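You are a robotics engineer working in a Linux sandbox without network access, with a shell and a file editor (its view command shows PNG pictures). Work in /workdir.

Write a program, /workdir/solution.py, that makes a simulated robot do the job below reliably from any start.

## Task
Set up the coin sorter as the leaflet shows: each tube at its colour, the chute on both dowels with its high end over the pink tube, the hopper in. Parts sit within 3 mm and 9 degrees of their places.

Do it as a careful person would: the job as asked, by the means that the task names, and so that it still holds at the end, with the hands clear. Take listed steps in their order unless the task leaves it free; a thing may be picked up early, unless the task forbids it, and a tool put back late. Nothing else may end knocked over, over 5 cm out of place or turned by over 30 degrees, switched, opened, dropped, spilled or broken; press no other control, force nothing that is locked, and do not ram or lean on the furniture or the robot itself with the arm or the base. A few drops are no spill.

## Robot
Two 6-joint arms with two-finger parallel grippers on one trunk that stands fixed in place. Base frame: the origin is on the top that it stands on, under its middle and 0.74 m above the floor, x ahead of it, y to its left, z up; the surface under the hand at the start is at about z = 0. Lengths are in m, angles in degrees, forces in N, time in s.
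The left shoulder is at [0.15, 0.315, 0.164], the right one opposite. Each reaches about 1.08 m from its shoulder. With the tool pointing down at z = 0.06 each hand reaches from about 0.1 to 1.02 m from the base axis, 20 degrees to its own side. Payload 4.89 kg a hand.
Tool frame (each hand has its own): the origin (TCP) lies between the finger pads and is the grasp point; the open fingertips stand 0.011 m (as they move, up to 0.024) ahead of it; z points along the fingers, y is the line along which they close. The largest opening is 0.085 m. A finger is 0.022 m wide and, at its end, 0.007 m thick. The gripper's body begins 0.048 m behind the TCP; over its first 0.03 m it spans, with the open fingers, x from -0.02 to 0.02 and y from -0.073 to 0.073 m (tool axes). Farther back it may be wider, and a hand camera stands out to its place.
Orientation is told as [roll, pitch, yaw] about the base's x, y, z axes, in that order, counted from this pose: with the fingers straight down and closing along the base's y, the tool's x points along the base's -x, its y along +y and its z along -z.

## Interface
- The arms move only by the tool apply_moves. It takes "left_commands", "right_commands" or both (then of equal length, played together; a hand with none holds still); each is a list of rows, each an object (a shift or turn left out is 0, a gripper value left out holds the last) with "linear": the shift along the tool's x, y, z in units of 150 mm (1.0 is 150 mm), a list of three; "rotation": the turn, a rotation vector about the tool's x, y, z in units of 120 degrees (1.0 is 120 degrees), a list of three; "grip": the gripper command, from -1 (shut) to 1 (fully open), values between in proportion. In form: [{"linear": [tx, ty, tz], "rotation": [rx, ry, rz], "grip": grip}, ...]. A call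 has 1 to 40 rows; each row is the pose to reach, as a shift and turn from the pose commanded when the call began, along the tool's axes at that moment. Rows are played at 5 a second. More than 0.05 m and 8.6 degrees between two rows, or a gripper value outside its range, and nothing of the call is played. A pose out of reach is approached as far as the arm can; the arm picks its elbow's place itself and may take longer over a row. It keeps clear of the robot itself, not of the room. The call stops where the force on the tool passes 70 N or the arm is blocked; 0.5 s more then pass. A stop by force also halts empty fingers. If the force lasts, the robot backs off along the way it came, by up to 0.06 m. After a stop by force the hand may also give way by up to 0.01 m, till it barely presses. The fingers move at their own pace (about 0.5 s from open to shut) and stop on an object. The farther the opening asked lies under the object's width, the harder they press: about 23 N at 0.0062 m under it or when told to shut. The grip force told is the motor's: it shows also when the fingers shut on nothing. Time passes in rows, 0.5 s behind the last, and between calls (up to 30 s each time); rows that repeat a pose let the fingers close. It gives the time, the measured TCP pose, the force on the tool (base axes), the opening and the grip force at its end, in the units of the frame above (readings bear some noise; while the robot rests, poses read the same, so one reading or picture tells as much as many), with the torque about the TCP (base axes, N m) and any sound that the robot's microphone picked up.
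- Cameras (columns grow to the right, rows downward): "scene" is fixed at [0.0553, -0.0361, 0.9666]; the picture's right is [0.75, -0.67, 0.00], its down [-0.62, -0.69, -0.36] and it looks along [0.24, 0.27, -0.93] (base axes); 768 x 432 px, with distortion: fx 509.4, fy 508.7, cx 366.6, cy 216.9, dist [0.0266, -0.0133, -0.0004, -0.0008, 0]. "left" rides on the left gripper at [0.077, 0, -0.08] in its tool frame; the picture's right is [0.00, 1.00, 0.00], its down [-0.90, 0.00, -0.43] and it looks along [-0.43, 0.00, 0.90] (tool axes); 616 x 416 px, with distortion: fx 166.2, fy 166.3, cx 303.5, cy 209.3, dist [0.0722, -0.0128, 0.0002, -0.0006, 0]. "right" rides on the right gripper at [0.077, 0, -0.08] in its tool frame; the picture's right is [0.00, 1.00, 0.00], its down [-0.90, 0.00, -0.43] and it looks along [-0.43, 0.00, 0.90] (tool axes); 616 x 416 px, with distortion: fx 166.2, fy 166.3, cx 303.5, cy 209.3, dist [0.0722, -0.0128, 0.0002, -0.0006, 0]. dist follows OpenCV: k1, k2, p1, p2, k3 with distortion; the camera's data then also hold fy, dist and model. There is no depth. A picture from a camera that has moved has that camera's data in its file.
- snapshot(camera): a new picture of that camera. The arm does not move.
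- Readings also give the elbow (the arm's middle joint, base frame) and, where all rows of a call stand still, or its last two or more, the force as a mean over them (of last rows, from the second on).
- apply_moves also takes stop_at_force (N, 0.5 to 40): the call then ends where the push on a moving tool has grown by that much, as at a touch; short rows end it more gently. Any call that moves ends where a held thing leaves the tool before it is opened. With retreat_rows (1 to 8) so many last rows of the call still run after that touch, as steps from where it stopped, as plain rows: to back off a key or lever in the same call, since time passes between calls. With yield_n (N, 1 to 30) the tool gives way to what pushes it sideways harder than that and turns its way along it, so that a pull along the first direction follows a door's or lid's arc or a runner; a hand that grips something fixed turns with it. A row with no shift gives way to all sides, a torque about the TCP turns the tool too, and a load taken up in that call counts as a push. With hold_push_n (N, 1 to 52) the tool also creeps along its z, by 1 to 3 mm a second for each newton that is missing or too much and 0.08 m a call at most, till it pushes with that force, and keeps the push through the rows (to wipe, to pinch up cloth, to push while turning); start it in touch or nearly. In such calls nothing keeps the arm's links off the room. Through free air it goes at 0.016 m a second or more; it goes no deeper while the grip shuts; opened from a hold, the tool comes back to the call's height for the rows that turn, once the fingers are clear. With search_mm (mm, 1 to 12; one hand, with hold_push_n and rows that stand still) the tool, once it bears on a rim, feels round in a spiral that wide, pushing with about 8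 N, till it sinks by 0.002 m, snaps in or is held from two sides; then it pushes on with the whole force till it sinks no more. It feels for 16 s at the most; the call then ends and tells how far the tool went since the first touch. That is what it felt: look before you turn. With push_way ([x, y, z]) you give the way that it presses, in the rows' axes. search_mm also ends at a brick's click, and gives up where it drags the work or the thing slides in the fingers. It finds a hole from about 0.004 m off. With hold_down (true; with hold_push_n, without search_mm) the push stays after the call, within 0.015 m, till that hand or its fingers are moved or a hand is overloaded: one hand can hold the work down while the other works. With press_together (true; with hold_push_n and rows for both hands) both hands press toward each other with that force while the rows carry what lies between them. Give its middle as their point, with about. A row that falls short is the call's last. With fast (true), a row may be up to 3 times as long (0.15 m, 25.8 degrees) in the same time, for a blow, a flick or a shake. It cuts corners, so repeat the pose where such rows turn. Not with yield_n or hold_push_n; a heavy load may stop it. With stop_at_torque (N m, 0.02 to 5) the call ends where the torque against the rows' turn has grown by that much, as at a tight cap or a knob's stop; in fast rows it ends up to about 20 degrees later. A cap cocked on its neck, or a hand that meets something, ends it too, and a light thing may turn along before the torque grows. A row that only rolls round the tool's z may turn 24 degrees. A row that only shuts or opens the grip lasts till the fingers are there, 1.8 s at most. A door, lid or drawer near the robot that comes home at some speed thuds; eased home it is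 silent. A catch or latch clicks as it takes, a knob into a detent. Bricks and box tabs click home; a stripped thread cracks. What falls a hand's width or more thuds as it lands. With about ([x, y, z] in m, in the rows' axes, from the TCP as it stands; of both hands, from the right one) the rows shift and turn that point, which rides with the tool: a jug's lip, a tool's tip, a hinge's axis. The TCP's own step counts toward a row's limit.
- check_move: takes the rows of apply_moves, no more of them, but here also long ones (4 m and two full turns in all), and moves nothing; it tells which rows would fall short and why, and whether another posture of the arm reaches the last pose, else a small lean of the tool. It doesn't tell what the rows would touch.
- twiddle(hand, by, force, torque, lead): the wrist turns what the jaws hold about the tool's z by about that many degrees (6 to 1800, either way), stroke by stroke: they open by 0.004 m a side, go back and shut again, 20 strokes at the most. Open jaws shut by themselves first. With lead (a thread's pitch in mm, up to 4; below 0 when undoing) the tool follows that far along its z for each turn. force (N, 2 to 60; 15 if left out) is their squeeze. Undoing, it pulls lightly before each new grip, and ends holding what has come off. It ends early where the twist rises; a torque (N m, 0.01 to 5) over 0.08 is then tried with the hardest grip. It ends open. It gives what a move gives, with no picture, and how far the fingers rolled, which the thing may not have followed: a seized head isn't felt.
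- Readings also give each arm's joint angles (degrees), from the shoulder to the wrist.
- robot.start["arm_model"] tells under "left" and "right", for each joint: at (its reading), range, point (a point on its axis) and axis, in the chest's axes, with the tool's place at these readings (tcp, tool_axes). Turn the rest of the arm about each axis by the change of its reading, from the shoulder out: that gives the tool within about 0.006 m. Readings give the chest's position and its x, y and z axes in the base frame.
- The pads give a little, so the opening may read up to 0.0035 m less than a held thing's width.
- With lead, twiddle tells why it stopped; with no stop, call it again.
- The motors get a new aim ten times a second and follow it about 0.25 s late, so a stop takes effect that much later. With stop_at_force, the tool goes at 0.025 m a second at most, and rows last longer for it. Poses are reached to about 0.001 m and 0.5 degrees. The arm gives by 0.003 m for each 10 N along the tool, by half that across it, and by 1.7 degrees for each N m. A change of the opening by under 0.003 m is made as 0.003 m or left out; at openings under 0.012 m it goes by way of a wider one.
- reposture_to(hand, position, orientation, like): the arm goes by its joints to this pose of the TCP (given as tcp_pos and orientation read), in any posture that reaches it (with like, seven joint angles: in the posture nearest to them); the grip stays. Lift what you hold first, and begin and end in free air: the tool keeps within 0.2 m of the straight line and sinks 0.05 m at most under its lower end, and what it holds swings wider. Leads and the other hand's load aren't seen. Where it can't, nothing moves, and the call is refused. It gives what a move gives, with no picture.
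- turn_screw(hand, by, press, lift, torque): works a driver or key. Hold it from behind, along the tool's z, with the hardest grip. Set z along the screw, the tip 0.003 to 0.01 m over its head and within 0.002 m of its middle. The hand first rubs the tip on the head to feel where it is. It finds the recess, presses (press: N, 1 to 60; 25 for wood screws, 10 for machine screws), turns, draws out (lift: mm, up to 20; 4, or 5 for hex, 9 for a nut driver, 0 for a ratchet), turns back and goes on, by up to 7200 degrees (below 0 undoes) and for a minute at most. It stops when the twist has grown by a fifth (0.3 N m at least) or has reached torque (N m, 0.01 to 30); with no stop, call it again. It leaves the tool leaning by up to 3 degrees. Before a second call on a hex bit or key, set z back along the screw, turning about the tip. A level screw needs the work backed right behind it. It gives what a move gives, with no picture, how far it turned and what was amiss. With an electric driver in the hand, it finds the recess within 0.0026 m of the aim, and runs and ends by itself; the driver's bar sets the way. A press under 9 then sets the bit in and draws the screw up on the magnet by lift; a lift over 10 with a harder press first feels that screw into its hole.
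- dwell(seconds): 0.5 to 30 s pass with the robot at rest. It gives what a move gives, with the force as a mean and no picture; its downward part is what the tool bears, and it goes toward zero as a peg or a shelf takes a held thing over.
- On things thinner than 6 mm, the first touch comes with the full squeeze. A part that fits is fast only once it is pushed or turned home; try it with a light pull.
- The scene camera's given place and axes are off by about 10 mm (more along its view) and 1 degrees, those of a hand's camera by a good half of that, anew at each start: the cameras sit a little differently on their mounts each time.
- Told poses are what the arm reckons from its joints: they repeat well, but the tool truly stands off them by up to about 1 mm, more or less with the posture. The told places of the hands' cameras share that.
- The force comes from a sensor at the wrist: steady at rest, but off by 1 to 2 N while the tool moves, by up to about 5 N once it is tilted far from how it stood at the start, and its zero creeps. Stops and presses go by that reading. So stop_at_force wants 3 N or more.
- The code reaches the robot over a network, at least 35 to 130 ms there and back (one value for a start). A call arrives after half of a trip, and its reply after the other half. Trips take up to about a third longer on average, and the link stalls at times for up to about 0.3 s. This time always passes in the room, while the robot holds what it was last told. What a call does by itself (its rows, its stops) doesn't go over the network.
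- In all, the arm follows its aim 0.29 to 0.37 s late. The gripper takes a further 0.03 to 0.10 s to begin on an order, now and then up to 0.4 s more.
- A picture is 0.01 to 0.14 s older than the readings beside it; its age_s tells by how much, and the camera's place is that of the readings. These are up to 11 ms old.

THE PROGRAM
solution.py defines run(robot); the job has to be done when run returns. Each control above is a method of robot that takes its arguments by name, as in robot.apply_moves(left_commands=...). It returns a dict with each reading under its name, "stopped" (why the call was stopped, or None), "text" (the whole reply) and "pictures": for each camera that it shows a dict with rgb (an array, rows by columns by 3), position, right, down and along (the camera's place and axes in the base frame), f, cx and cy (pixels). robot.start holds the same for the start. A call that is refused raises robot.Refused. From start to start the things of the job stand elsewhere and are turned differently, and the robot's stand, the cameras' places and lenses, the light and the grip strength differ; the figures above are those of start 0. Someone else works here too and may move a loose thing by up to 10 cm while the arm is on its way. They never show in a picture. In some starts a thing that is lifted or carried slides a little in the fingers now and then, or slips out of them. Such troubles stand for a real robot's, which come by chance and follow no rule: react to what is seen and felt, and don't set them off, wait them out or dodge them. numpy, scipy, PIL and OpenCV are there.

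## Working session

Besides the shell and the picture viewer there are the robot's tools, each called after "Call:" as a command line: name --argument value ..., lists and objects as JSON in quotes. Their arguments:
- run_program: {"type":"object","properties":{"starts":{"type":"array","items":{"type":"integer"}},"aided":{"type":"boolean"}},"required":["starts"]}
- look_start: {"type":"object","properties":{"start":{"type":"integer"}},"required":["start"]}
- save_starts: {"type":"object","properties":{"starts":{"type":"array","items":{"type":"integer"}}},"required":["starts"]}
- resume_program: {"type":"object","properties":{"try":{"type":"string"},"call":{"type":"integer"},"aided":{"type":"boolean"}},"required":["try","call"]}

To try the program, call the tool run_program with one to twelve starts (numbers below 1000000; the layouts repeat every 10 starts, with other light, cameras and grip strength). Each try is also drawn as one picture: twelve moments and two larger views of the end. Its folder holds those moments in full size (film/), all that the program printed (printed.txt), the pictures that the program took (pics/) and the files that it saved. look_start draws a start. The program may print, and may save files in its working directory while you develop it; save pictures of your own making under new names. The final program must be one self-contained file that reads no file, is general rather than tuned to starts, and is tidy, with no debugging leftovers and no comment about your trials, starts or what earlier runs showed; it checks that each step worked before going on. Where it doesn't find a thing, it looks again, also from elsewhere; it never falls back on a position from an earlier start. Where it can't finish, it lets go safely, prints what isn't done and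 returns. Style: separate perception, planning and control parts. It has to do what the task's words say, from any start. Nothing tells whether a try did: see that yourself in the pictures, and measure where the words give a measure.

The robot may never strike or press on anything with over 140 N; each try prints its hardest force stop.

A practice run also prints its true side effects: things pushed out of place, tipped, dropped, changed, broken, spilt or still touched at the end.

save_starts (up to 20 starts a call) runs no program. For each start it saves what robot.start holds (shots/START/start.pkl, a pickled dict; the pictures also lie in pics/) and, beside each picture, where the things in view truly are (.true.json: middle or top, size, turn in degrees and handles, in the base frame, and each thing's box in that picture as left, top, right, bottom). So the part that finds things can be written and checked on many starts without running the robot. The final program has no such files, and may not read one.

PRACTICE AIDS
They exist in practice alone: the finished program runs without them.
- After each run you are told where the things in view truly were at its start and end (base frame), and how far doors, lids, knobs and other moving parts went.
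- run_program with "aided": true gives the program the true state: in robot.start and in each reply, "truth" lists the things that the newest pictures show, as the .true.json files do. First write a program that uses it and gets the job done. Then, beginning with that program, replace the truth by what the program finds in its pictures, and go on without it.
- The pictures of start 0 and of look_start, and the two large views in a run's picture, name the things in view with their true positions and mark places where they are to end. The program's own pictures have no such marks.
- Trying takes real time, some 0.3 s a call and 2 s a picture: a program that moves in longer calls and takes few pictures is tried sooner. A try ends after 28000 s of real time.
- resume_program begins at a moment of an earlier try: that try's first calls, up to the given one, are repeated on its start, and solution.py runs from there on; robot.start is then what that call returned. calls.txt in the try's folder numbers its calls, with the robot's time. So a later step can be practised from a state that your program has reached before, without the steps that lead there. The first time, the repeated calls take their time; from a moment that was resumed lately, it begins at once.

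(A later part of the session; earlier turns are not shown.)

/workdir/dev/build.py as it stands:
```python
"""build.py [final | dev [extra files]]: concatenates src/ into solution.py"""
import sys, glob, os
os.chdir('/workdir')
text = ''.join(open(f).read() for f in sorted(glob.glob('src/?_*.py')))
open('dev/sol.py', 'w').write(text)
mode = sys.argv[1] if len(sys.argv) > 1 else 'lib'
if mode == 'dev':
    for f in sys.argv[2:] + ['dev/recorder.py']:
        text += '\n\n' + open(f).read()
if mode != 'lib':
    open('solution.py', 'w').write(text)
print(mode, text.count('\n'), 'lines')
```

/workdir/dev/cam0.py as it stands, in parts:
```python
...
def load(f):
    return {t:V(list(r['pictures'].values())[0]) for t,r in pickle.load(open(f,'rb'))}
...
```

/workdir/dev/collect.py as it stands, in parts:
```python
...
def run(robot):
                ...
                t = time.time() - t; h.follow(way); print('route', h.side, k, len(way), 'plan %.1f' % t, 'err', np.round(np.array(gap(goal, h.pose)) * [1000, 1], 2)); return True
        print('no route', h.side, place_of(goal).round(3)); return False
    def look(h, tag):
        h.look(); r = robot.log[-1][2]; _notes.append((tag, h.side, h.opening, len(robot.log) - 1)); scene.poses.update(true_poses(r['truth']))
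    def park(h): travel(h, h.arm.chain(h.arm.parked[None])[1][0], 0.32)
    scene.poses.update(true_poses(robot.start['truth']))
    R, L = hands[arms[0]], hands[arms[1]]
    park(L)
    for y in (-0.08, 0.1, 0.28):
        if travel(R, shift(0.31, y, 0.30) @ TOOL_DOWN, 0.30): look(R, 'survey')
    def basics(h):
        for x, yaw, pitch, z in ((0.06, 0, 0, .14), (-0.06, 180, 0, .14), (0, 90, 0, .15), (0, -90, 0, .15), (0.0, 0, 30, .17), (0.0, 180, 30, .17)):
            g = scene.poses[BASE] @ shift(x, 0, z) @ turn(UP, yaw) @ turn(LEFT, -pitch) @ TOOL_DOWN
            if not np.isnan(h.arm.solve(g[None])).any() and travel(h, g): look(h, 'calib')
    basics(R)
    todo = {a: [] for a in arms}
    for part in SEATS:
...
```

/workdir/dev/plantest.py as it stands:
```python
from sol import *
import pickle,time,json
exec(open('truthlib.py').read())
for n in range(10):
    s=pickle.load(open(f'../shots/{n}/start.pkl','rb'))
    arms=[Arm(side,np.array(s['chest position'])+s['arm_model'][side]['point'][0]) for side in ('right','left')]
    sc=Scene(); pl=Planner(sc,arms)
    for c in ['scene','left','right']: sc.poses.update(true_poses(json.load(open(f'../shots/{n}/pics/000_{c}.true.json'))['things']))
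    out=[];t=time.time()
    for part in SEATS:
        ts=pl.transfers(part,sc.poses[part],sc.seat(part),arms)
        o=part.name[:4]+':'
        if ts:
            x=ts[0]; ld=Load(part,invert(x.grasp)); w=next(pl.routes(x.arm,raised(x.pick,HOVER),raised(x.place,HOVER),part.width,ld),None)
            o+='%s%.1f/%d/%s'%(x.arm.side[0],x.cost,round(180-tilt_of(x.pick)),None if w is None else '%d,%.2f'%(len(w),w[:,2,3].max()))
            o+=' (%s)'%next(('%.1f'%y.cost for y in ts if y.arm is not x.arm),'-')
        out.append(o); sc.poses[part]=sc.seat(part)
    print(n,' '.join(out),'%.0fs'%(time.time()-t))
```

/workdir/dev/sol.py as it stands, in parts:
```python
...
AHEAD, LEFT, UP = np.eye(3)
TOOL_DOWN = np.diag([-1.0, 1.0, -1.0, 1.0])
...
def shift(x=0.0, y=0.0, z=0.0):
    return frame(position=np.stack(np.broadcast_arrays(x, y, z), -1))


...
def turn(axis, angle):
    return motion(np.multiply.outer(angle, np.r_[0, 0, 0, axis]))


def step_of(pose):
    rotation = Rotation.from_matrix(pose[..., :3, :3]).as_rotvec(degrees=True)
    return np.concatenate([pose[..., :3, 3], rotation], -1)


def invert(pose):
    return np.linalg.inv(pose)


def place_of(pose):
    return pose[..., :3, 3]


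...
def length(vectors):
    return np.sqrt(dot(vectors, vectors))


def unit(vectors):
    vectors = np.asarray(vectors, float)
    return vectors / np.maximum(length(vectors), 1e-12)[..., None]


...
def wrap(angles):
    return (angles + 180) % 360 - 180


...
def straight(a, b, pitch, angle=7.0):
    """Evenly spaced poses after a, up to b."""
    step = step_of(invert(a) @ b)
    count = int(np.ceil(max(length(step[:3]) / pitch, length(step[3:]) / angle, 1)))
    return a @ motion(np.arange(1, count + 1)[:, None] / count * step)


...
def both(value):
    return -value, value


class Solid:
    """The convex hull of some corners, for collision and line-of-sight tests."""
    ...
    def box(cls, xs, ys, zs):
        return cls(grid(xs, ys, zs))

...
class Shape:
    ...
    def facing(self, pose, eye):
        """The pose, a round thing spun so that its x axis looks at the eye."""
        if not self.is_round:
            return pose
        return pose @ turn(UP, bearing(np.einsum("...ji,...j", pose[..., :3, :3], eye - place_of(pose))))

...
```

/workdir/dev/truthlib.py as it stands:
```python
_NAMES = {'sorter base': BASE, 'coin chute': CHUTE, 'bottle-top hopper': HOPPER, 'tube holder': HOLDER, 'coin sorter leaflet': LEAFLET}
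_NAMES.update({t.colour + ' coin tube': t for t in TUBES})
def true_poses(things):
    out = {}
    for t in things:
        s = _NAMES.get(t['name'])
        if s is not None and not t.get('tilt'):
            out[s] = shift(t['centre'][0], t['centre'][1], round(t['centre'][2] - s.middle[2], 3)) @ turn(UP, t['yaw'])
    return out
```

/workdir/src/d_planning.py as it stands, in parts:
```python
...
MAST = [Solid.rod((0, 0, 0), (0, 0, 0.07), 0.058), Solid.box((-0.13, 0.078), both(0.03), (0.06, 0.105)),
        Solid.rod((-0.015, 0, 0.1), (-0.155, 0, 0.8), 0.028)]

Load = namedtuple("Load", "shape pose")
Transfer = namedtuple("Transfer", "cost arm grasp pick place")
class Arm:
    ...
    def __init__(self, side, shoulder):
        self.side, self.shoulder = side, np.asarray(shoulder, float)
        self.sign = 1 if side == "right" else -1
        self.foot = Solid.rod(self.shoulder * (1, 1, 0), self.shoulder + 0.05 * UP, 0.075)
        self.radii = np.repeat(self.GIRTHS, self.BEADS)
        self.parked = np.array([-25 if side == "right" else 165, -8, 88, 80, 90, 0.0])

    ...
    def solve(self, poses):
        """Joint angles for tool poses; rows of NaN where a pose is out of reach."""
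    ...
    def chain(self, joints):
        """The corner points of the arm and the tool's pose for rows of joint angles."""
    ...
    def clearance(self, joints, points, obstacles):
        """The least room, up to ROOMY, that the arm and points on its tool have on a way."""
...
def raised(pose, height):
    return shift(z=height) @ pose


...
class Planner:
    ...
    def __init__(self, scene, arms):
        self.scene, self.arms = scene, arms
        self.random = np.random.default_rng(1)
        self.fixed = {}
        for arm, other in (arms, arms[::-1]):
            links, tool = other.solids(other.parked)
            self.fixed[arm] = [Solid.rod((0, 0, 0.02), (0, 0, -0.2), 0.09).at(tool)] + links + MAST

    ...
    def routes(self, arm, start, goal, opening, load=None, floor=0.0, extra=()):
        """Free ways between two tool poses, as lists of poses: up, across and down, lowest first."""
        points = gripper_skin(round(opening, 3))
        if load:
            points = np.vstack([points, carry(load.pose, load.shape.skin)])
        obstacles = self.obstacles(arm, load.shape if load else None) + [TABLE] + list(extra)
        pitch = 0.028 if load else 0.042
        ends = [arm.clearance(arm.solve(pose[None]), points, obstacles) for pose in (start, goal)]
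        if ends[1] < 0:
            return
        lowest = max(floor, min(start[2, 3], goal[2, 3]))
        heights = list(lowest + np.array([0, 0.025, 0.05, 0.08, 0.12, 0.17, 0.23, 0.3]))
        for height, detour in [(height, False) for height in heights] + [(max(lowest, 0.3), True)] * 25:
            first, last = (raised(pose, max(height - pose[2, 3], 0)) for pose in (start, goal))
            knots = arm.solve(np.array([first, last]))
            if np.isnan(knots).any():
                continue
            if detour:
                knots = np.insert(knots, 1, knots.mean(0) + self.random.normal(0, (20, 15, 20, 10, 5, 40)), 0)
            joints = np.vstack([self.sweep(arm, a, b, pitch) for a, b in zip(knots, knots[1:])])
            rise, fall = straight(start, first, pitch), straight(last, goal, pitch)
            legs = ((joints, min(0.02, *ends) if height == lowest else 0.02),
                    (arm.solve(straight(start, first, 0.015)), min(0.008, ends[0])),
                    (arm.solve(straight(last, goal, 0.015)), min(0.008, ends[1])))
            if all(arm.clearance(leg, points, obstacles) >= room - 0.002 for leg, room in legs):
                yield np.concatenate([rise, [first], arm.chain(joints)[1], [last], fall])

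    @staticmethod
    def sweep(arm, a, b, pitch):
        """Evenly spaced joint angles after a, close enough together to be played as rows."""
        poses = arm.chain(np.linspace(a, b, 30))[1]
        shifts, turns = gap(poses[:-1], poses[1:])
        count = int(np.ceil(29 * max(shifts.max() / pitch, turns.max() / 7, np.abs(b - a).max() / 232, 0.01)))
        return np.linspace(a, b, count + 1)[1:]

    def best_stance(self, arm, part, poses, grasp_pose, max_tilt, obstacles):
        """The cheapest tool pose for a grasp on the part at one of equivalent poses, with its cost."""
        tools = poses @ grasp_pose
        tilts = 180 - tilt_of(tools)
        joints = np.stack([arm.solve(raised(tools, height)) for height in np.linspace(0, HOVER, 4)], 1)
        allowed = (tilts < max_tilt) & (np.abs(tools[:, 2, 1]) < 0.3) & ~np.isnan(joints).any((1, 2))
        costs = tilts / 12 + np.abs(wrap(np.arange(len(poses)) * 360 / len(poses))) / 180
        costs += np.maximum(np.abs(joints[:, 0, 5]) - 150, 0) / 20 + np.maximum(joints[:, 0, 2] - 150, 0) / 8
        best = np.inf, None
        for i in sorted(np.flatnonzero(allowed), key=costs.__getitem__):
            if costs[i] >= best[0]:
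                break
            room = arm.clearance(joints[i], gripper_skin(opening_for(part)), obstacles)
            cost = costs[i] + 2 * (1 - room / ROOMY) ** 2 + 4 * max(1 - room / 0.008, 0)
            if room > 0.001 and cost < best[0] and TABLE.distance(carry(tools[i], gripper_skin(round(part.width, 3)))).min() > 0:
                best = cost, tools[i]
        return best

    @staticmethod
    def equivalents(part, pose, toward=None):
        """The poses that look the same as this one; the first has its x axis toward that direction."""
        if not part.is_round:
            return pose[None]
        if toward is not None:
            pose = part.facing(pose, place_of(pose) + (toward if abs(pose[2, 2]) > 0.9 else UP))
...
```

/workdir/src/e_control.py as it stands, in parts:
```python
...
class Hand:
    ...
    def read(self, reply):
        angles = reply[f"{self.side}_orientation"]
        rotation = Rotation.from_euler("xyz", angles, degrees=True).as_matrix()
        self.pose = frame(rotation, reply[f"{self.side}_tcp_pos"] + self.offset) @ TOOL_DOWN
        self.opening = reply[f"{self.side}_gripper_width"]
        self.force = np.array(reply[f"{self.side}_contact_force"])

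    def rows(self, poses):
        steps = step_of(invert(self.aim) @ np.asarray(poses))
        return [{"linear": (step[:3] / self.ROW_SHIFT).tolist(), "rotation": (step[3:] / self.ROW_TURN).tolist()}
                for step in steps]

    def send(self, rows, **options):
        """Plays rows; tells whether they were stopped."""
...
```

Call:
run_program --starts '[4,6]' --aided true

```text
start 4: the program ran to its end; ended at 133 s after 98 calls; force stops 0; side effects: none; picture: runs/009_start4/film.png
truly, at the start (base frame, m): sorter base middle [0.361, 0.271, 0.051], turned 105.0 degrees; pink coin tube middle [0.244, 0.233, 0.03], turned 37.0 degrees; yellow coin tube middle [0.227, 0.056, 0.03], turned 179.0 degrees; green coin tube middle [0.187, 0.476, 0.03], turned 84.0 degrees; blue coin tube middle [0.17, 0.181, 0.03], turned -54.0 degrees; purple coin tube middle [0.141, 0.283, 0.03], turned -43.0 degrees; coin chute middle [0.366, 0.493, 0.046], turned -2.0 degrees; bottle-top hopper middle [0.121, 0.048, 0.028], turned -160.0 degrees; coin sorter leaflet middle [0.567, 0.147, 0.133], turned -88.0 degrees; pink plug middle [0.352, -0.102, 0.006], turned -90.0 degrees; pink plug middle [0.352, -0.198, 0.006], turned -90.0 degrees; yellow plug middle [0.352, -0.242, 0.006], turned -90.0 degrees
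truly, at the end (base frame, m): sorter base middle [0.361, 0.271, 0.051], turned 105.0 degrees; pink coin tube middle [0.244, 0.233, 0.03], turned 37.0 degrees; yellow coin tube middle [0.227, 0.056, 0.03], turned 179.0 degrees; green coin tube middle [0.187, 0.476, 0.03], turned 84.0 degrees; blue coin tube middle [0.17, 0.181, 0.03], turned -54.0 degrees; purple coin tube middle [0.141, 0.283, 0.03], turned -43.0 degrees; coin chute middle [0.417, 0.483, 0.046], turned -2.0 degrees; bottle-top hopper middle [0.121, 0.048, 0.028], turned -160.0 degrees; tube holder middle [0.208, 0.24, 0.007], turned -90.0 degrees; coin sorter leaflet middle [0.567, 0.147, 0.133], turned -88.0 degrees
yellow tube plan 0.2 [('r', 0.2, 0), ('l', 1.7, 0), ('r', 2.8, 15), ('r', 2.8, 15)]
pink tube plan 0.3 [('r', 0.5, 0), ('l', 2.5, 0), ('r', 3.1, 15), ('r', 3.2, 15)]
chute plan 0.0 [('l', 2.0, 0), ('l', 4.2, 15)]
hopper plan 0.2 [('r', 0.2, 0), ('l', 1.7, 0), ('r', 2.6, 15), ('r', 3.4, 15)]
purple tube down ok True
blue tube down ok True
no route right [0.19  0.474 0.12 ]
yellow tube down ok True
pink tube down ok True
hopper down ok True
no route left [0.361 0.271 0.17 ]
chute down ok True
calls 98 pics 22 real 73 cpu 2

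start 6: the program ran to its end; ended at 43 s after 28 calls; force stops 0; side effects: none; picture: runs/009_start6/film.png
truly, at the start (base frame, m): sorter base middle [0.376, 0.48, 0.051], turned -94.0 degrees; pink coin tube middle [0.208, 0.595, 0.03], turned 100.0 degrees; yellow coin tube middle [0.182, 0.384, 0.03], turned -18.0 degrees; green coin tube middle [0.256, 0.54, 0.035], turned 92.0 degrees; blue coin tube middle [0.262, 0.378, 0.035], turned 92.0 degrees; purple coin tube middle [0.143, 0.608, 0.03], turned 106.0 degrees; coin chute middle [0.386, 0.727, 0.046], turned 176.0 degrees; bottle-top hopper middle [0.077, 0.24, 0.028], turned -76.0 degrees; pink plug middle [0.352, 0.052, 0.006], turned -90.0 degrees; yellow plug middle [0.352, 0.008, 0.006], turned -90.0 degrees; pink plug middle [0.352, 0.148, 0.006], turned -90.0 degrees; yellow plug middle [0.352, -0.088, 0.006], turned -90.0 degrees; pink lead middle [0.249, 0.1, 0.003]; yellow lead middle [0.248, -0.04, 0.003]
truly, at the end (base frame, m): sorter base middle [0.376, 0.48, 0.051], turned -94.0 degrees; pink coin tube middle [0.208, 0.595, 0.03], turned 100.0 degrees; yellow coin tube middle [0.182, 0.384, 0.03], turned -18.0 degrees; green coin tube middle [0.256, 0.54, 0.035], turned 92.0 degrees; blue coin tube middle [0.262, 0.378, 0.035], turned 92.0 degrees; purple coin tube middle [0.143, 0.608, 0.03], turned 106.0 degrees; coin chute middle [0.386, 0.727, 0.046], turned 176.0 degrees; bottle-top hopper middle [0.077, 0.24, 0.028], turned -76.0 degrees
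tion.py", line 831, in park
    def park(h): travel(h, h.arm.chain(h.arm.parked[None])[1][0], 0.32)
                 ~~~~~~^^^^^^^^^^^^^^^^^^^^^^^^^^^^^^^^^^^^^^^^^^^^^^^^
  File "solution.py", line 827, in travel
    t = time.time() - t; h.follow(way); print('route', h.side, k, len(way), 'plan %.1f' % t, 'err', np.round(np.array(gap(goal, h.pose)) * [1000, 1], 2)); return True
                         ~~~~~~~~^^^^^
  File "solution.py", line 765, in follow
    raise Trouble(f"the {self.side} hand did not get where it was sent")
<run_path>.Trouble: the right hand did not get where it was sent

purple tube plan 0.2 [('l', 6.0, 15), ('l', 6.3, 15), ('l', 8.2, 30), ('l', 8.8, 30)]
blue tube plan 0.3 [('r', 3.0, 15), ('r', 3.9, 15), ('l', 4.5, 15), ('l', 5.5, 15)]
green tube plan 0.2 [('l', 2.7, 0), ('l', 4.5, 15), ('l', 5.4, 15), ('r', 6.1, 30)]
yellow tube plan 0.3 [('r', 5.9, 30), ('r', 7.1, 30), ('l', 8.7, 30), ('l', 10.2, 30)]
pink tube plan 0.2 [('l', 5.2, 15), ('l', 5.5, 15), ('l', 7.8, 30), ('l', 8.7, 30)]
chute plan 0.0 [('l', 1.5, 0), ('l', 4.0, 15), ('l', 4.0, 15), ('l', 6.5, 30)]
hopper plan 0.1 [('l', 5.3, 15), ('l', 5.5, 15), ('l', 6.9, 30), ('l', 7.0, 30)]
blue tube down ok True
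yellow tube down ok True
Traceback (most recent call last):
<run_path>.Trouble: the right hand did not get where it was sent
calls 28 pics 6 real 23 cpu 1
```

```bash
cd /workdir; cat runs/009_start4/trace.txt | cut -c1-170 | head -50; echo; cat runs/009_start6/trace.txt | cut -c1-250 | head -32; python - <<'EOF'
import pickle
s,l,n=pickle.load(open('/workdir/runs/009_start6/log.pkl','rb'))
print(l[-1][2]['text'][:900]); print(l[-2][2]['right_joint angles'] if 'right_joint angles' in l[-2][2] else l[-3][2].get('right_joint angles'))
EOF
```

```text
route left 0 28 plan 0.2 err [0.46 0.32]
route right 0 11 plan 0.4 err [0.65 0.1 ]
route right 0 9 plan 0.1 err [0.38 0.1 ]
route right 0 9 plan 0.1 err [0.49 0.1 ]
route right 0 20 plan 0.1 err [0.68 0.25]
route right 0 30 plan 0.1 err [0.34 0.32]
   [20] check: right hand would fall short: row 20, 21, 22, 23, 24, 25, 26, 27, 28, 29, 30 (row 20: joint 6 at its end (1 is at the shoulder); short by 0.003 m and 127.0 
   [21] check: right hand would fall short: row 20, 21, 22, 23, 24, 25, 26, 27, 28, 29, 30 (row 20: joint 6 at its end (1 is at the shoulder); short by 0.003 m and 127.0 
   [22] check: right hand would fall short: row 21, 22, 23, 24, 25, 26, 27, 28, 29, 30 (row 21: joint 6 at its end (1 is at the shoulder); short by 0.003 m and 121.0 degr
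   [23] check: right hand would fall short: row 20, 21, 22, 23, 24, 25, 26, 27, 28, 29, 30 (row 20: joint 6 at its end (1 is at the shoulder); short by 0.003 m and 127.0 
no route right [0.361 0.271 0.15 ]
route right 0 17 plan 0.1 err [0.3  0.22]
route right 0 19 plan 0.1 err [0.68 0.37]
route right 0 34 plan 0.1 err [0.32 0.14]
purple tube plan 0.3 [('r', 0.8, 0), ('r', 3.5, 15), ('r', 3.9, 15), ('r', 6.0, 30)]
blue tube plan 0.3 [('r', 0.4, 0), ('l', 2.5, 0), ('r', 3.0, 15), ('r', 3.1, 15)]
green tube plan 0.2 [('r', 5.2, 15), ('r', 10.2, 30), ('l', 12.0, 30)]
yellow tube plan 0.2 [('r', 0.2, 0), ('l', 1.7, 0), ('r', 2.8, 15), ('r', 2.8, 15)]
pink tube plan 0.3 [('r', 0.5, 0), ('l', 2.5, 0), ('r', 3.1, 15), ('r', 3.2, 15)]
chute plan 0.0 [('l', 2.0, 0), ('l', 4.2, 15)]
hopper plan 0.2 [('r', 0.2, 0), ('l', 1.7, 0), ('r', 2.6, 15), ('r', 3.4, 15)]
route right 0 18 plan 0.1 err [0.65 0.3 ]
purple tube down ok True
route right 0 7 plan 0.1 err [0.72 0.3 ]
blue tube down ok True
no route right [0.19  0.474 0.12 ]
route right 0 8 plan 0.1 err [0.68 0.14]
yellow tube down ok True
route right 0 9 plan 0.3 err [0.28 0.14]
pink tube down ok True
route right 0 10 plan 0.1 err [0.66 0.14]
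hopper down ok True
route right 0 26 plan 0.1 err [1.09 0.17]
route left 0 28 plan 0.4 err [0.82 0.33]
route left 0 10 plan 0.1 err [0.59 0.33]
route left 0 11 plan 0.1 err [0.45 0.17]
route left 0 19 plan 0.1 err [0.29 0.37]
route left 0 30 plan 0.1 err [0.32 0.22]
route left 0 17 plan 0.1 err [0.34 0.25]
route left 0 30 plan 0.1 err [0.32 0.25]
route left 0 19 plan 0.1 err [0.35 0.14]
   [90] check: left hand would fall short: row 28, 29, 30 (row 28: joint 6 at its end (1 is at the shoulder); short by 0.002 m and 111.0 degrees; another posture of the a
   [91] check: left hand would fall short: row 28, 29, 30 (row 28: joint 6 at its end (1 is at the shoulder); short by 0.002 m and 111.0 degrees; another posture of the a
   [92] check: left hand would fall short: row 28, 29, 30 (row 28: joint 6 at its end (1 is at the shoulder); short by 0.002 m and 111.0 degrees; another posture of the a
   [93] check: left hand would fall short: row 28, 29, 30 (row 28: joint 6 at its end (1 is at the shoulder); short by 0.002 m and 111.0 degrees; another posture of the a
no route left [0.361 0.271 0.17 ]
route left 0 16 plan 0.1 err [0.16 0.24]
chute down ok True

route left 0 28 plan 0.2 err [0.29 0.3 ]
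route right 0 8 plan 0.4 err [0.56 0.14]
route right 0 9 plan 0.1 err [0.15 0.14]
route right 0 9 plan 0.1 err [0.83 0.14]
route right 0 18 plan 0.1 err [1.13 0.22]
purple tube plan 0.2 [('l', 6.0, 15), ('l', 6.3, 15), ('l', 8.2, 30), ('l', 8.8, 30)]
blue tube plan 0.3 [('r', 3.0, 15), ('r', 3.9, 15), ('l', 4.5, 15), ('l', 5.5, 15)]
green tube plan 0.2 [('l', 2.7, 0), ('l', 4.5, 15), ('l', 5.4, 15), ('r', 6.1, 30)]
yellow tube plan 0.3 [('r', 5.9, 30), ('r', 7.1, 30), ('l', 8.7, 30), ('l', 10.2, 30)]
pink tube plan 0.2 [('l', 5.2, 15), ('l', 5.5, 15), ('l', 7.8, 30), ('l', 8.7, 30)]
chute plan 0.0 [('l', 1.5, 0), ('l', 4.0, 15), ('l', 4.0, 15), ('l', 6.5, 30)]
hopper plan 0.1 [('l', 5.3, 15), ('l', 5.5, 15), ('l', 6.9, 30), ('l', 7.0, 30)]
route right 0 18 plan 0.1 err [0.61 0.2 ]
blue tube down ok True
route right 0 8 plan 0.1 err [0.96 0.14]
yellow tube down ok True
   [28] t43 right {} [0.5289, -0.4267, 0.4141] F [0.9, -0.6, -0.1] w 0.0389 stopped in row 18 (right hand): the arm was blocked (forearm []
Traceback (most recent call last):
  File "solution.py", line 889, in run
    with contextlib.redirect_stdout(out): _run(rec)
                                          ~~~~^^^^^
  File "solution.py", line 853, in run
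    park(R)
    ~~~~^^^
  File "solution.py", line 831, in park
    def park(h): travel(h, h.arm.chain(h.arm.parked[None])[1][0], 0.32)
                 ~~~~~~^^^^^^^^^^^^^^^^^^^^^^^^^^^^^^^^^^^^^^^^^^^^^^^^
  File "solution.py", line 827, in travel
    t = time.time() - t; h.follow(way); print('route', h.side, k, len(way), 'plan %.1f' % t, 'err', np.round(np.array(gap(goal, h.pose)) * [1000, 1], 2)); return True
                         ~~~~~~~~^^^^^
  File "solution.py", line 765, in follow
    raise Trouble(f"the {self.side} hand did not get where it was sent")
time_s: 43.4
left_tcp_pos: [-0.3174, 0.6593, 0.4112]
left_orientation: [-0.2, 0.0, 164.8]
left_contact_force: [0.2, -0.7, -0.5]
left_ft_torque: [0.13, 0.04, 0.02]
left_gripper_width: 0.0851
left_grasp_force: 0.0
left_joint angles: [-165.2, -8.1, 0.0, 88.0, 79.9, 89.8, -0.3]
left_elbow: [0.1201, 0.411, 0.585]
right_tcp_pos: [0.5289, -0.4267, 0.4141]
right_orientation: [2.1, 0.4, -24.4]
right_contact_force: [0.9, -0.6, -0.1]
right_ft_torque: [0.09, 0.11, 0.0]
right_gripper_width: 0.0389
right_grasp_force: 0.1
right_joint angles: [-18.6, -5.2, 0.0, 85.0, 79.7, 87.9, 5.9]
right_elbow: [0.026, -0.4011, 0.5869]
right joints allow a turn about the tool's z of: [170.0, -180.0]
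the right forearm leant on something, up to 22 N
chest position: [-0.0001, 0.0001, 0.164]
chest axes: [[1.0, 0.0, 0.0], [0.0, 1.0, 0.0], [0.0, 0.0, 1.0]]
head pan, tilt: [60.8, 55.3]
stops so far: 1
stopped in row 18 (righ
[24.4, 23.9, 0.0, 53.7, 73.5, 73.4, 42.5]
```

View /workdir/runs/009_start4/film.png

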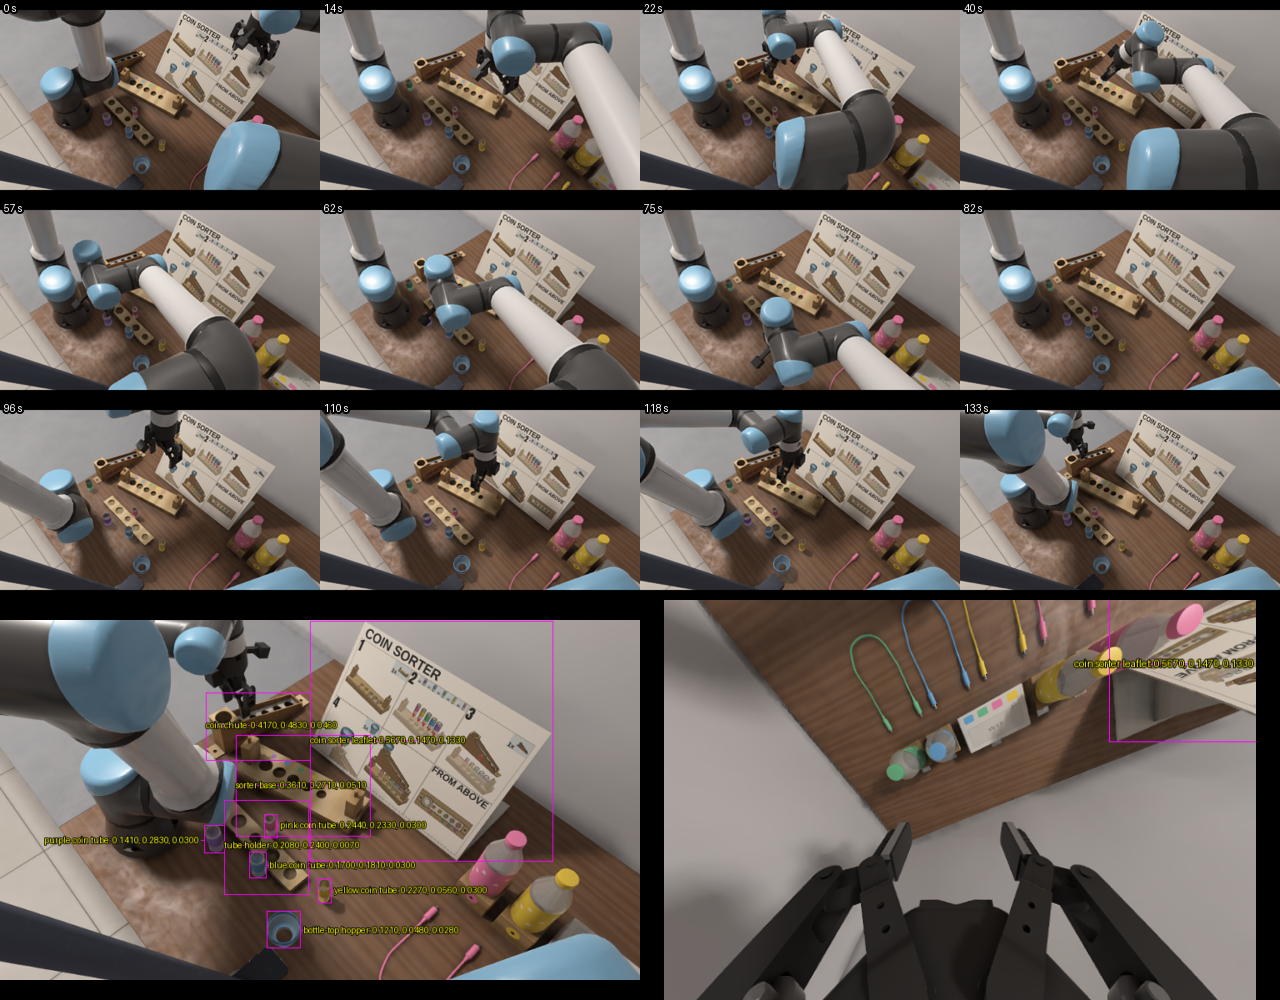

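```bash
cd /workdir; python - <<'EOF'
import cv2
im=cv2.imread('runs/009_start6/film.png'); print(im.shape); cv2.imwrite('dev/a.png',im[590:])
EOF
```

```text
(1000, 1280, 3)
```

View /workdir/dev/a.png

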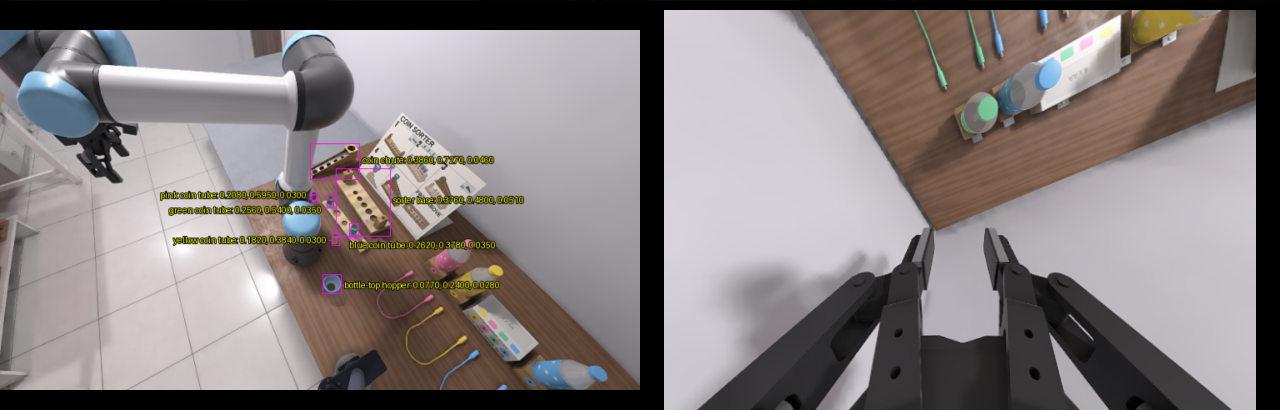

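```bash
cd /workdir; python - <<'EOF'
s=open('src/d_planning.py').read()
s=s.replace("""Load = namedtuple""","""# The room's walls are not looked for: the arms stay this side of the work's far edge and of their own feet.
FENCE = [Solid.box((0.68, 1.2), both(1.2), (0, 1.2)), Solid.box(both(1.2), (-1.2, -0.53), (0, 1.2))]

Load = namedtuple""")
s=s.replace("""np.array([-25 if side == "right" else 165, -8, 88, 80, 90, 0.0])""","""np.array([6, -10, 80, 70, 90, 0.0] if side == "right" else [165, -12, 60, 48, 90, 90.0])""")
s=s.replace("+ links + MAST","+ links + MAST + FENCE")
a=s.index("        lowest = max(floor"); b=s.index("    @staticmethod\n    def sweep")
s=s[:a]+'''        lowest = max(floor, min(start[2, 3], goal[2, 3]))
        for rise in (0, 0.025, 0.05, 0.08, 0.12, 0.17, 0.23, 0.3):
            first, last = (self.highest(arm, pose, lowest + rise) for pose in (start, goal))
            knots = arm.solve(np.array([first, last]))
            legs = [(straight(start, first, 0.015), ends[0]), (straight(last, goal, 0.015), ends[1])]
            if any(arm.clearance(arm.solve(leg), points, obstacles) < min(0.008, room) - 0.002 for leg, room in legs):
                continue
            room = min(0.02, *(arm.clearance(knot[None], points, obstacles) for knot in knots))
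            if room < min(0.02, *ends):
                continue
            for vias in self.detours(arm, knots, lowest + rise):
                joints = np.vstack([self.sweep(arm, a, b, pitch) for a, b in zip(vias, vias[1:])])
                if all(arm.clearance(joints[::every], points, obstacles) >= room - 0.002 for every in (4, 1)):
                    yield np.concatenate([straight(start, first, pitch), [first], arm.chain(joints)[1], [last],
                                          straight(last, goal, pitch)])

    @staticmethod
    def highest(arm, pose, height):
        """The pose raised to the height, or as far toward it as the arm reaches."""
        poses = raised(pose, np.linspace(0, max(height - pose[2, 3], 0), 12))
        return poses[max(np.cumprod(~np.isnan(arm.solve(poses)[:, 0])).sum() - 1, 0)]

    def detours(self, arm, knots, height):
        """The direct way, then ways that do most of their turning over some place near it."""
        yield knots
        tools = arm.chain(knots)[1]
        for _ in range(10):
            share = self.random.uniform(0.1, 0.9)
            place = place_of(tools[0] * (1 - share) + tools[1] * share) + self.random.normal(0, 0.07, 3)
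            vias = np.repeat(arm.solve((shift(*place[:2], height) @ TOOL_DOWN)[None]), 2, 0)
            vias[:, 5] = knots[:, 5] + self.random.uniform(0, 0.5, 2) * (knots[::-1, 5] - knots[:, 5])
            if not np.isnan(vias).any():
                yield np.vstack([knots[0], vias, knots[1]])

'''+s[b:]
s=s.replace("""        if ends[1] < 0:
            return
""","""        if ends[1] < 0 or np.isinf(ends[0]):
            return
""")
s=s.replace("""    def best_stance(self, arm, part, poses, grasp_pose, max_tilt, obstacles):
        \"\"\"The cheapest tool pose for a grasp on the part at one of equivalent poses, with its cost.\"\"\"
""","""    @staticmethod
    def best_stance(arm, part, poses, grasp_pose, max_tilt, obstacles, roll=None):
        \"\"\"The cheapest tool pose for a grasp on the part at one of equivalent poses, with its cost.

        The first of the poses is preferred or, if a wrist roll is given, the one nearest to that.
        \"\"\"
""")
s=s.replace("""        costs = tilts / 12 + np.abs(wrap(np.arange(len(poses)) * 360 / len(poses))) / 180
""","""        spins = wrap(np.arange(len(poses)) * 360 / len(poses)) if roll is None else joints[:, 0, 5] - roll
        costs = tilts / 12 + np.abs(spins) / 180
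""")
a=s.index("    @staticmethod\n    def equivalents")
s=s[:a]+'''    @staticmethod
    def equivalents(part, pose):
        """The poses that look the same as this one; among those of a lying part, y is level in two."""
        if not part.is_round:
            return pose[None]
        if abs(pose[2, 2]) < 0.99:
            pose = part.facing(pose, place_of(pose) + UP)
        return pose @ turn(UP, np.arange(0, 360, 15))

    def transfers(self, part, source, target, arms, max_tilt=32):
        """Ways to take the part at one pose and put it at another with one grasp, best first."""
        found = []
        sources, targets = self.equivalents(part, source), self.equivalents(part, target)
        for rank, arm in enumerate(arms):
            obstacles = self.obstacles(arm, part)
            for grasp_pose in part.grasps:
                cost, place = self.best_stance(arm, part, targets, grasp_pose, max_tilt, obstacles)
                if place is None:
                    continue
                roll = arm.solve(place[None])[0, 5]
                more, pick = self.best_stance(arm, part, sources, grasp_pose, 55, obstacles, roll)
                if pick is not None:
                    found.append(Transfer(cost + more + 1.5 * rank, arm, grasp_pose, pick, place))
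        return sorted(found, key=lambda transfer: transfer.cost)
'''
open('src/d_planning.py','w').write(s)
s=open('src/e_control.py').read()
s=s.replace("""        steps = step_of(invert(self.aim) @ np.asarray(poses))
""","""        steps = step_of(invert(self.aim) @ np.asarray(poses))
        for before, step in zip(steps, steps[1:]):
            if length(step[3:] - before[3:]) > 180:
                step[3:] -= 360 * unit(step[3:])
""")
open('src/e_control.py','w').write(s)
EOF
python dev/build.py dev dev/truthlib.py dev/collect.py; cd dev; python plantest.py
```

```text
dev 925 lines
0 purp:r0.7/0/10,0.14 (2.1) blue:r0.7/0/13,0.14 (2.5) gree:r0.5/0/16,0.14 (2.0) yell:r0.9/0/13,0.14 (1.8) pink:r0.7/0/15,0.14 (1.8) chut:r0.5/0/16,0.19 (4.6) hopp:r0.9/0/25,0.28 (1.6) 2s
1 purp:r1.1/0/21,0.14 (6.3) blue:r0.3/0/15,0.14 (4.9) gree:r1.2/0/17,0.14 (7.1) yell:r0.3/0/19,0.14 (1.8) pink:r0.3/0/14,0.14 (1.8) chut:l2.9/0/23,0.19 (3.1) hopp:r0.0/0/19,0.28 (1.6) 2s
2 purp:r0.9/0/14,0.14 (5.9) blue:r0.6/0/14,0.14 (1.8) gree:r0.6/0/13,0.14 (5.5) yell:r0.3/0/18,0.14 (1.9) pink:r0.3/0/13,0.14 (2.3) chut:r3.3/15/34,0.19 (3.6) hopp:r0.1/0/22,0.28 (1.5) 2s
3 purp:r0.8/0/11,0.14 (5.1) blue:r0.3/0/14,0.14 (3.0) gree:r0.6/0/13,0.14 (5.4) yell:r0.5/0/17,0.14 (2.1) pink:r0.4/0/12,0.14 (2.1) chut:l1.7/0/25,0.19 (2.9) hopp:r0.7/0/22,0.28 (1.6) 2s
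4 purp:r0.8/0/17,0.14 (5.8) blue:r0.3/0/14,0.14 (2.4) gree:r3.9/15/22,0.14 (12.8) yell:r0.3/0/14,0.14 (1.8) pink:r0.3/0/9,0.14 (2.3) chut:l3.2/0/43,0.19 (-) hopp:r0.6/0/18,0.28 (1.8) 2s
5 purp:r0.9/0/19,0.14 (6.0) blue:r0.4/0/11,0.14 (3.1) gree:r0.9/0/16,0.18 (6.1) yell:r0.8/0/16,0.14 (2.1) pink:r0.3/0/15,0.15 (1.9) chut:r3.8/15/45,0.19 (5.2) hopp:r0.1/0/None (1.5) 2s
6 purp:l5.9/15/20,0.14 (-) blue:r3.4/15/16,0.14 (5.1) gree:l2.7/0/11,0.14 (6.3) yell:r7.0/30/13,0.15 (9.7) pink:l4.9/15/13,0.14 (-) chut:l2.1/0/30,0.19 (-) hopp:l5.3/15/28,0.28 (-) 1s
7 purp:r1.2/0/24,0.14 (6.4) blue:r0.3/0/14,0.14 (4.7) gree:r0.5/0/18,0.15 (5.4) yell:r0.4/0/16,0.14 (1.8) pink:r0.7/0/9,0.14 (2.7) chut:l2.7/0/38,0.19 (5.9) hopp:r0.0/0/21,0.28 (1.6) 1s
8 purp:r0.6/0/11,0.14 (2.9) blue:r0.3/0/12,0.14 (1.9) gree:r1.0/0/24,0.14 (5.5) yell:r0.6/0/22,0.14 (1.8) pink:r0.3/0/14,0.14 (4.7) chut:r1.3/0/17,0.19 (5.5) hopp:r0.1/0/22,0.28 (1.6) 1s
9 purp:r0.9/0/15,0.14 (3.4) blue:r0.6/0/13,0.14 (2.5) gree:r0.3/0/17,0.14 (4.9) yell:r0.9/0/25,0.14 (2.1) pink:r0.9/0/18,0.14 (6.9) chut:l2.7/0/41,0.20 (5.9) hopp:l1.5/0/20,0.28 (2.7) 2s
```

```bash
cd /workdir; python - <<'EOF'
s=open('src/d_planning.py').read()
s=s.replace("(-1.2, -0.53)","(-1.2, -0.57)")
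s=s.replace("self.detours(arm, knots, lowest + rise)","self.detours(arm, knots)").replace("def detours(self, arm, knots, height)","def detours(self, arm, knots)")
s=s.replace("""self.random.normal(0, 0.07, 3)
            vias = np.repeat(arm.solve((shift(*place[:2], height) @ TOOL_DOWN)[None]), 2, 0)""","""self.random.normal(0, 0.07, 3)
            place[2] = self.random.uniform(*sorted(tools[:, 2, 3]))
            vias = np.repeat(arm.solve((shift(*place) @ TOOL_DOWN)[None]), 2, 0)""")
open('src/d_planning.py','w').write(s)
s=open('dev/collect.py').read()
s=s.replace("for y in (-0.08, 0.1, 0.28):","for y in (-0.03, 0.13, 0.29):")
open('dev/collect.py','w').write(s)
EOF
python dev/build.py dev dev/truthlib.py dev/collect.py; cd dev; python plantest.py | cut -c140-
```

```text
dev 926 lines
.5/0/16,0.19 (4.6) hopp:r0.0/0/25,0.28 (1.6) 2s
.9/0/23,0.19 (3.1) hopp:r0.0/0/25,0.28 (1.6) 2s
.3/15/26,0.19 (3.6) hopp:r0.1/0/22,0.28 (1.5) 2s
.7/0/27,0.19 (2.9) hopp:r0.1/0/16,0.28 (1.6) 2s
3.2/0/43,0.19 (-) hopp:r0.6/0/18,0.28 (1.8) 2s
.8/15/51,0.19 (5.2) hopp:r0.1/0/17,0.28 (1.5) 2s
.1/0/26,0.19 (-) hopp:l5.3/15/28,0.28 (-) 1s
7/0/41,0.19 (5.9) hopp:r0.0/0/21,0.28 (1.6) 2s
.3/0/17,0.19 (5.5) hopp:r0.1/0/22,0.28 (1.6) 2s
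.7/0/36,0.19 (5.9) hopp:r0.2/0/21,0.28 (1.5) 2s
```

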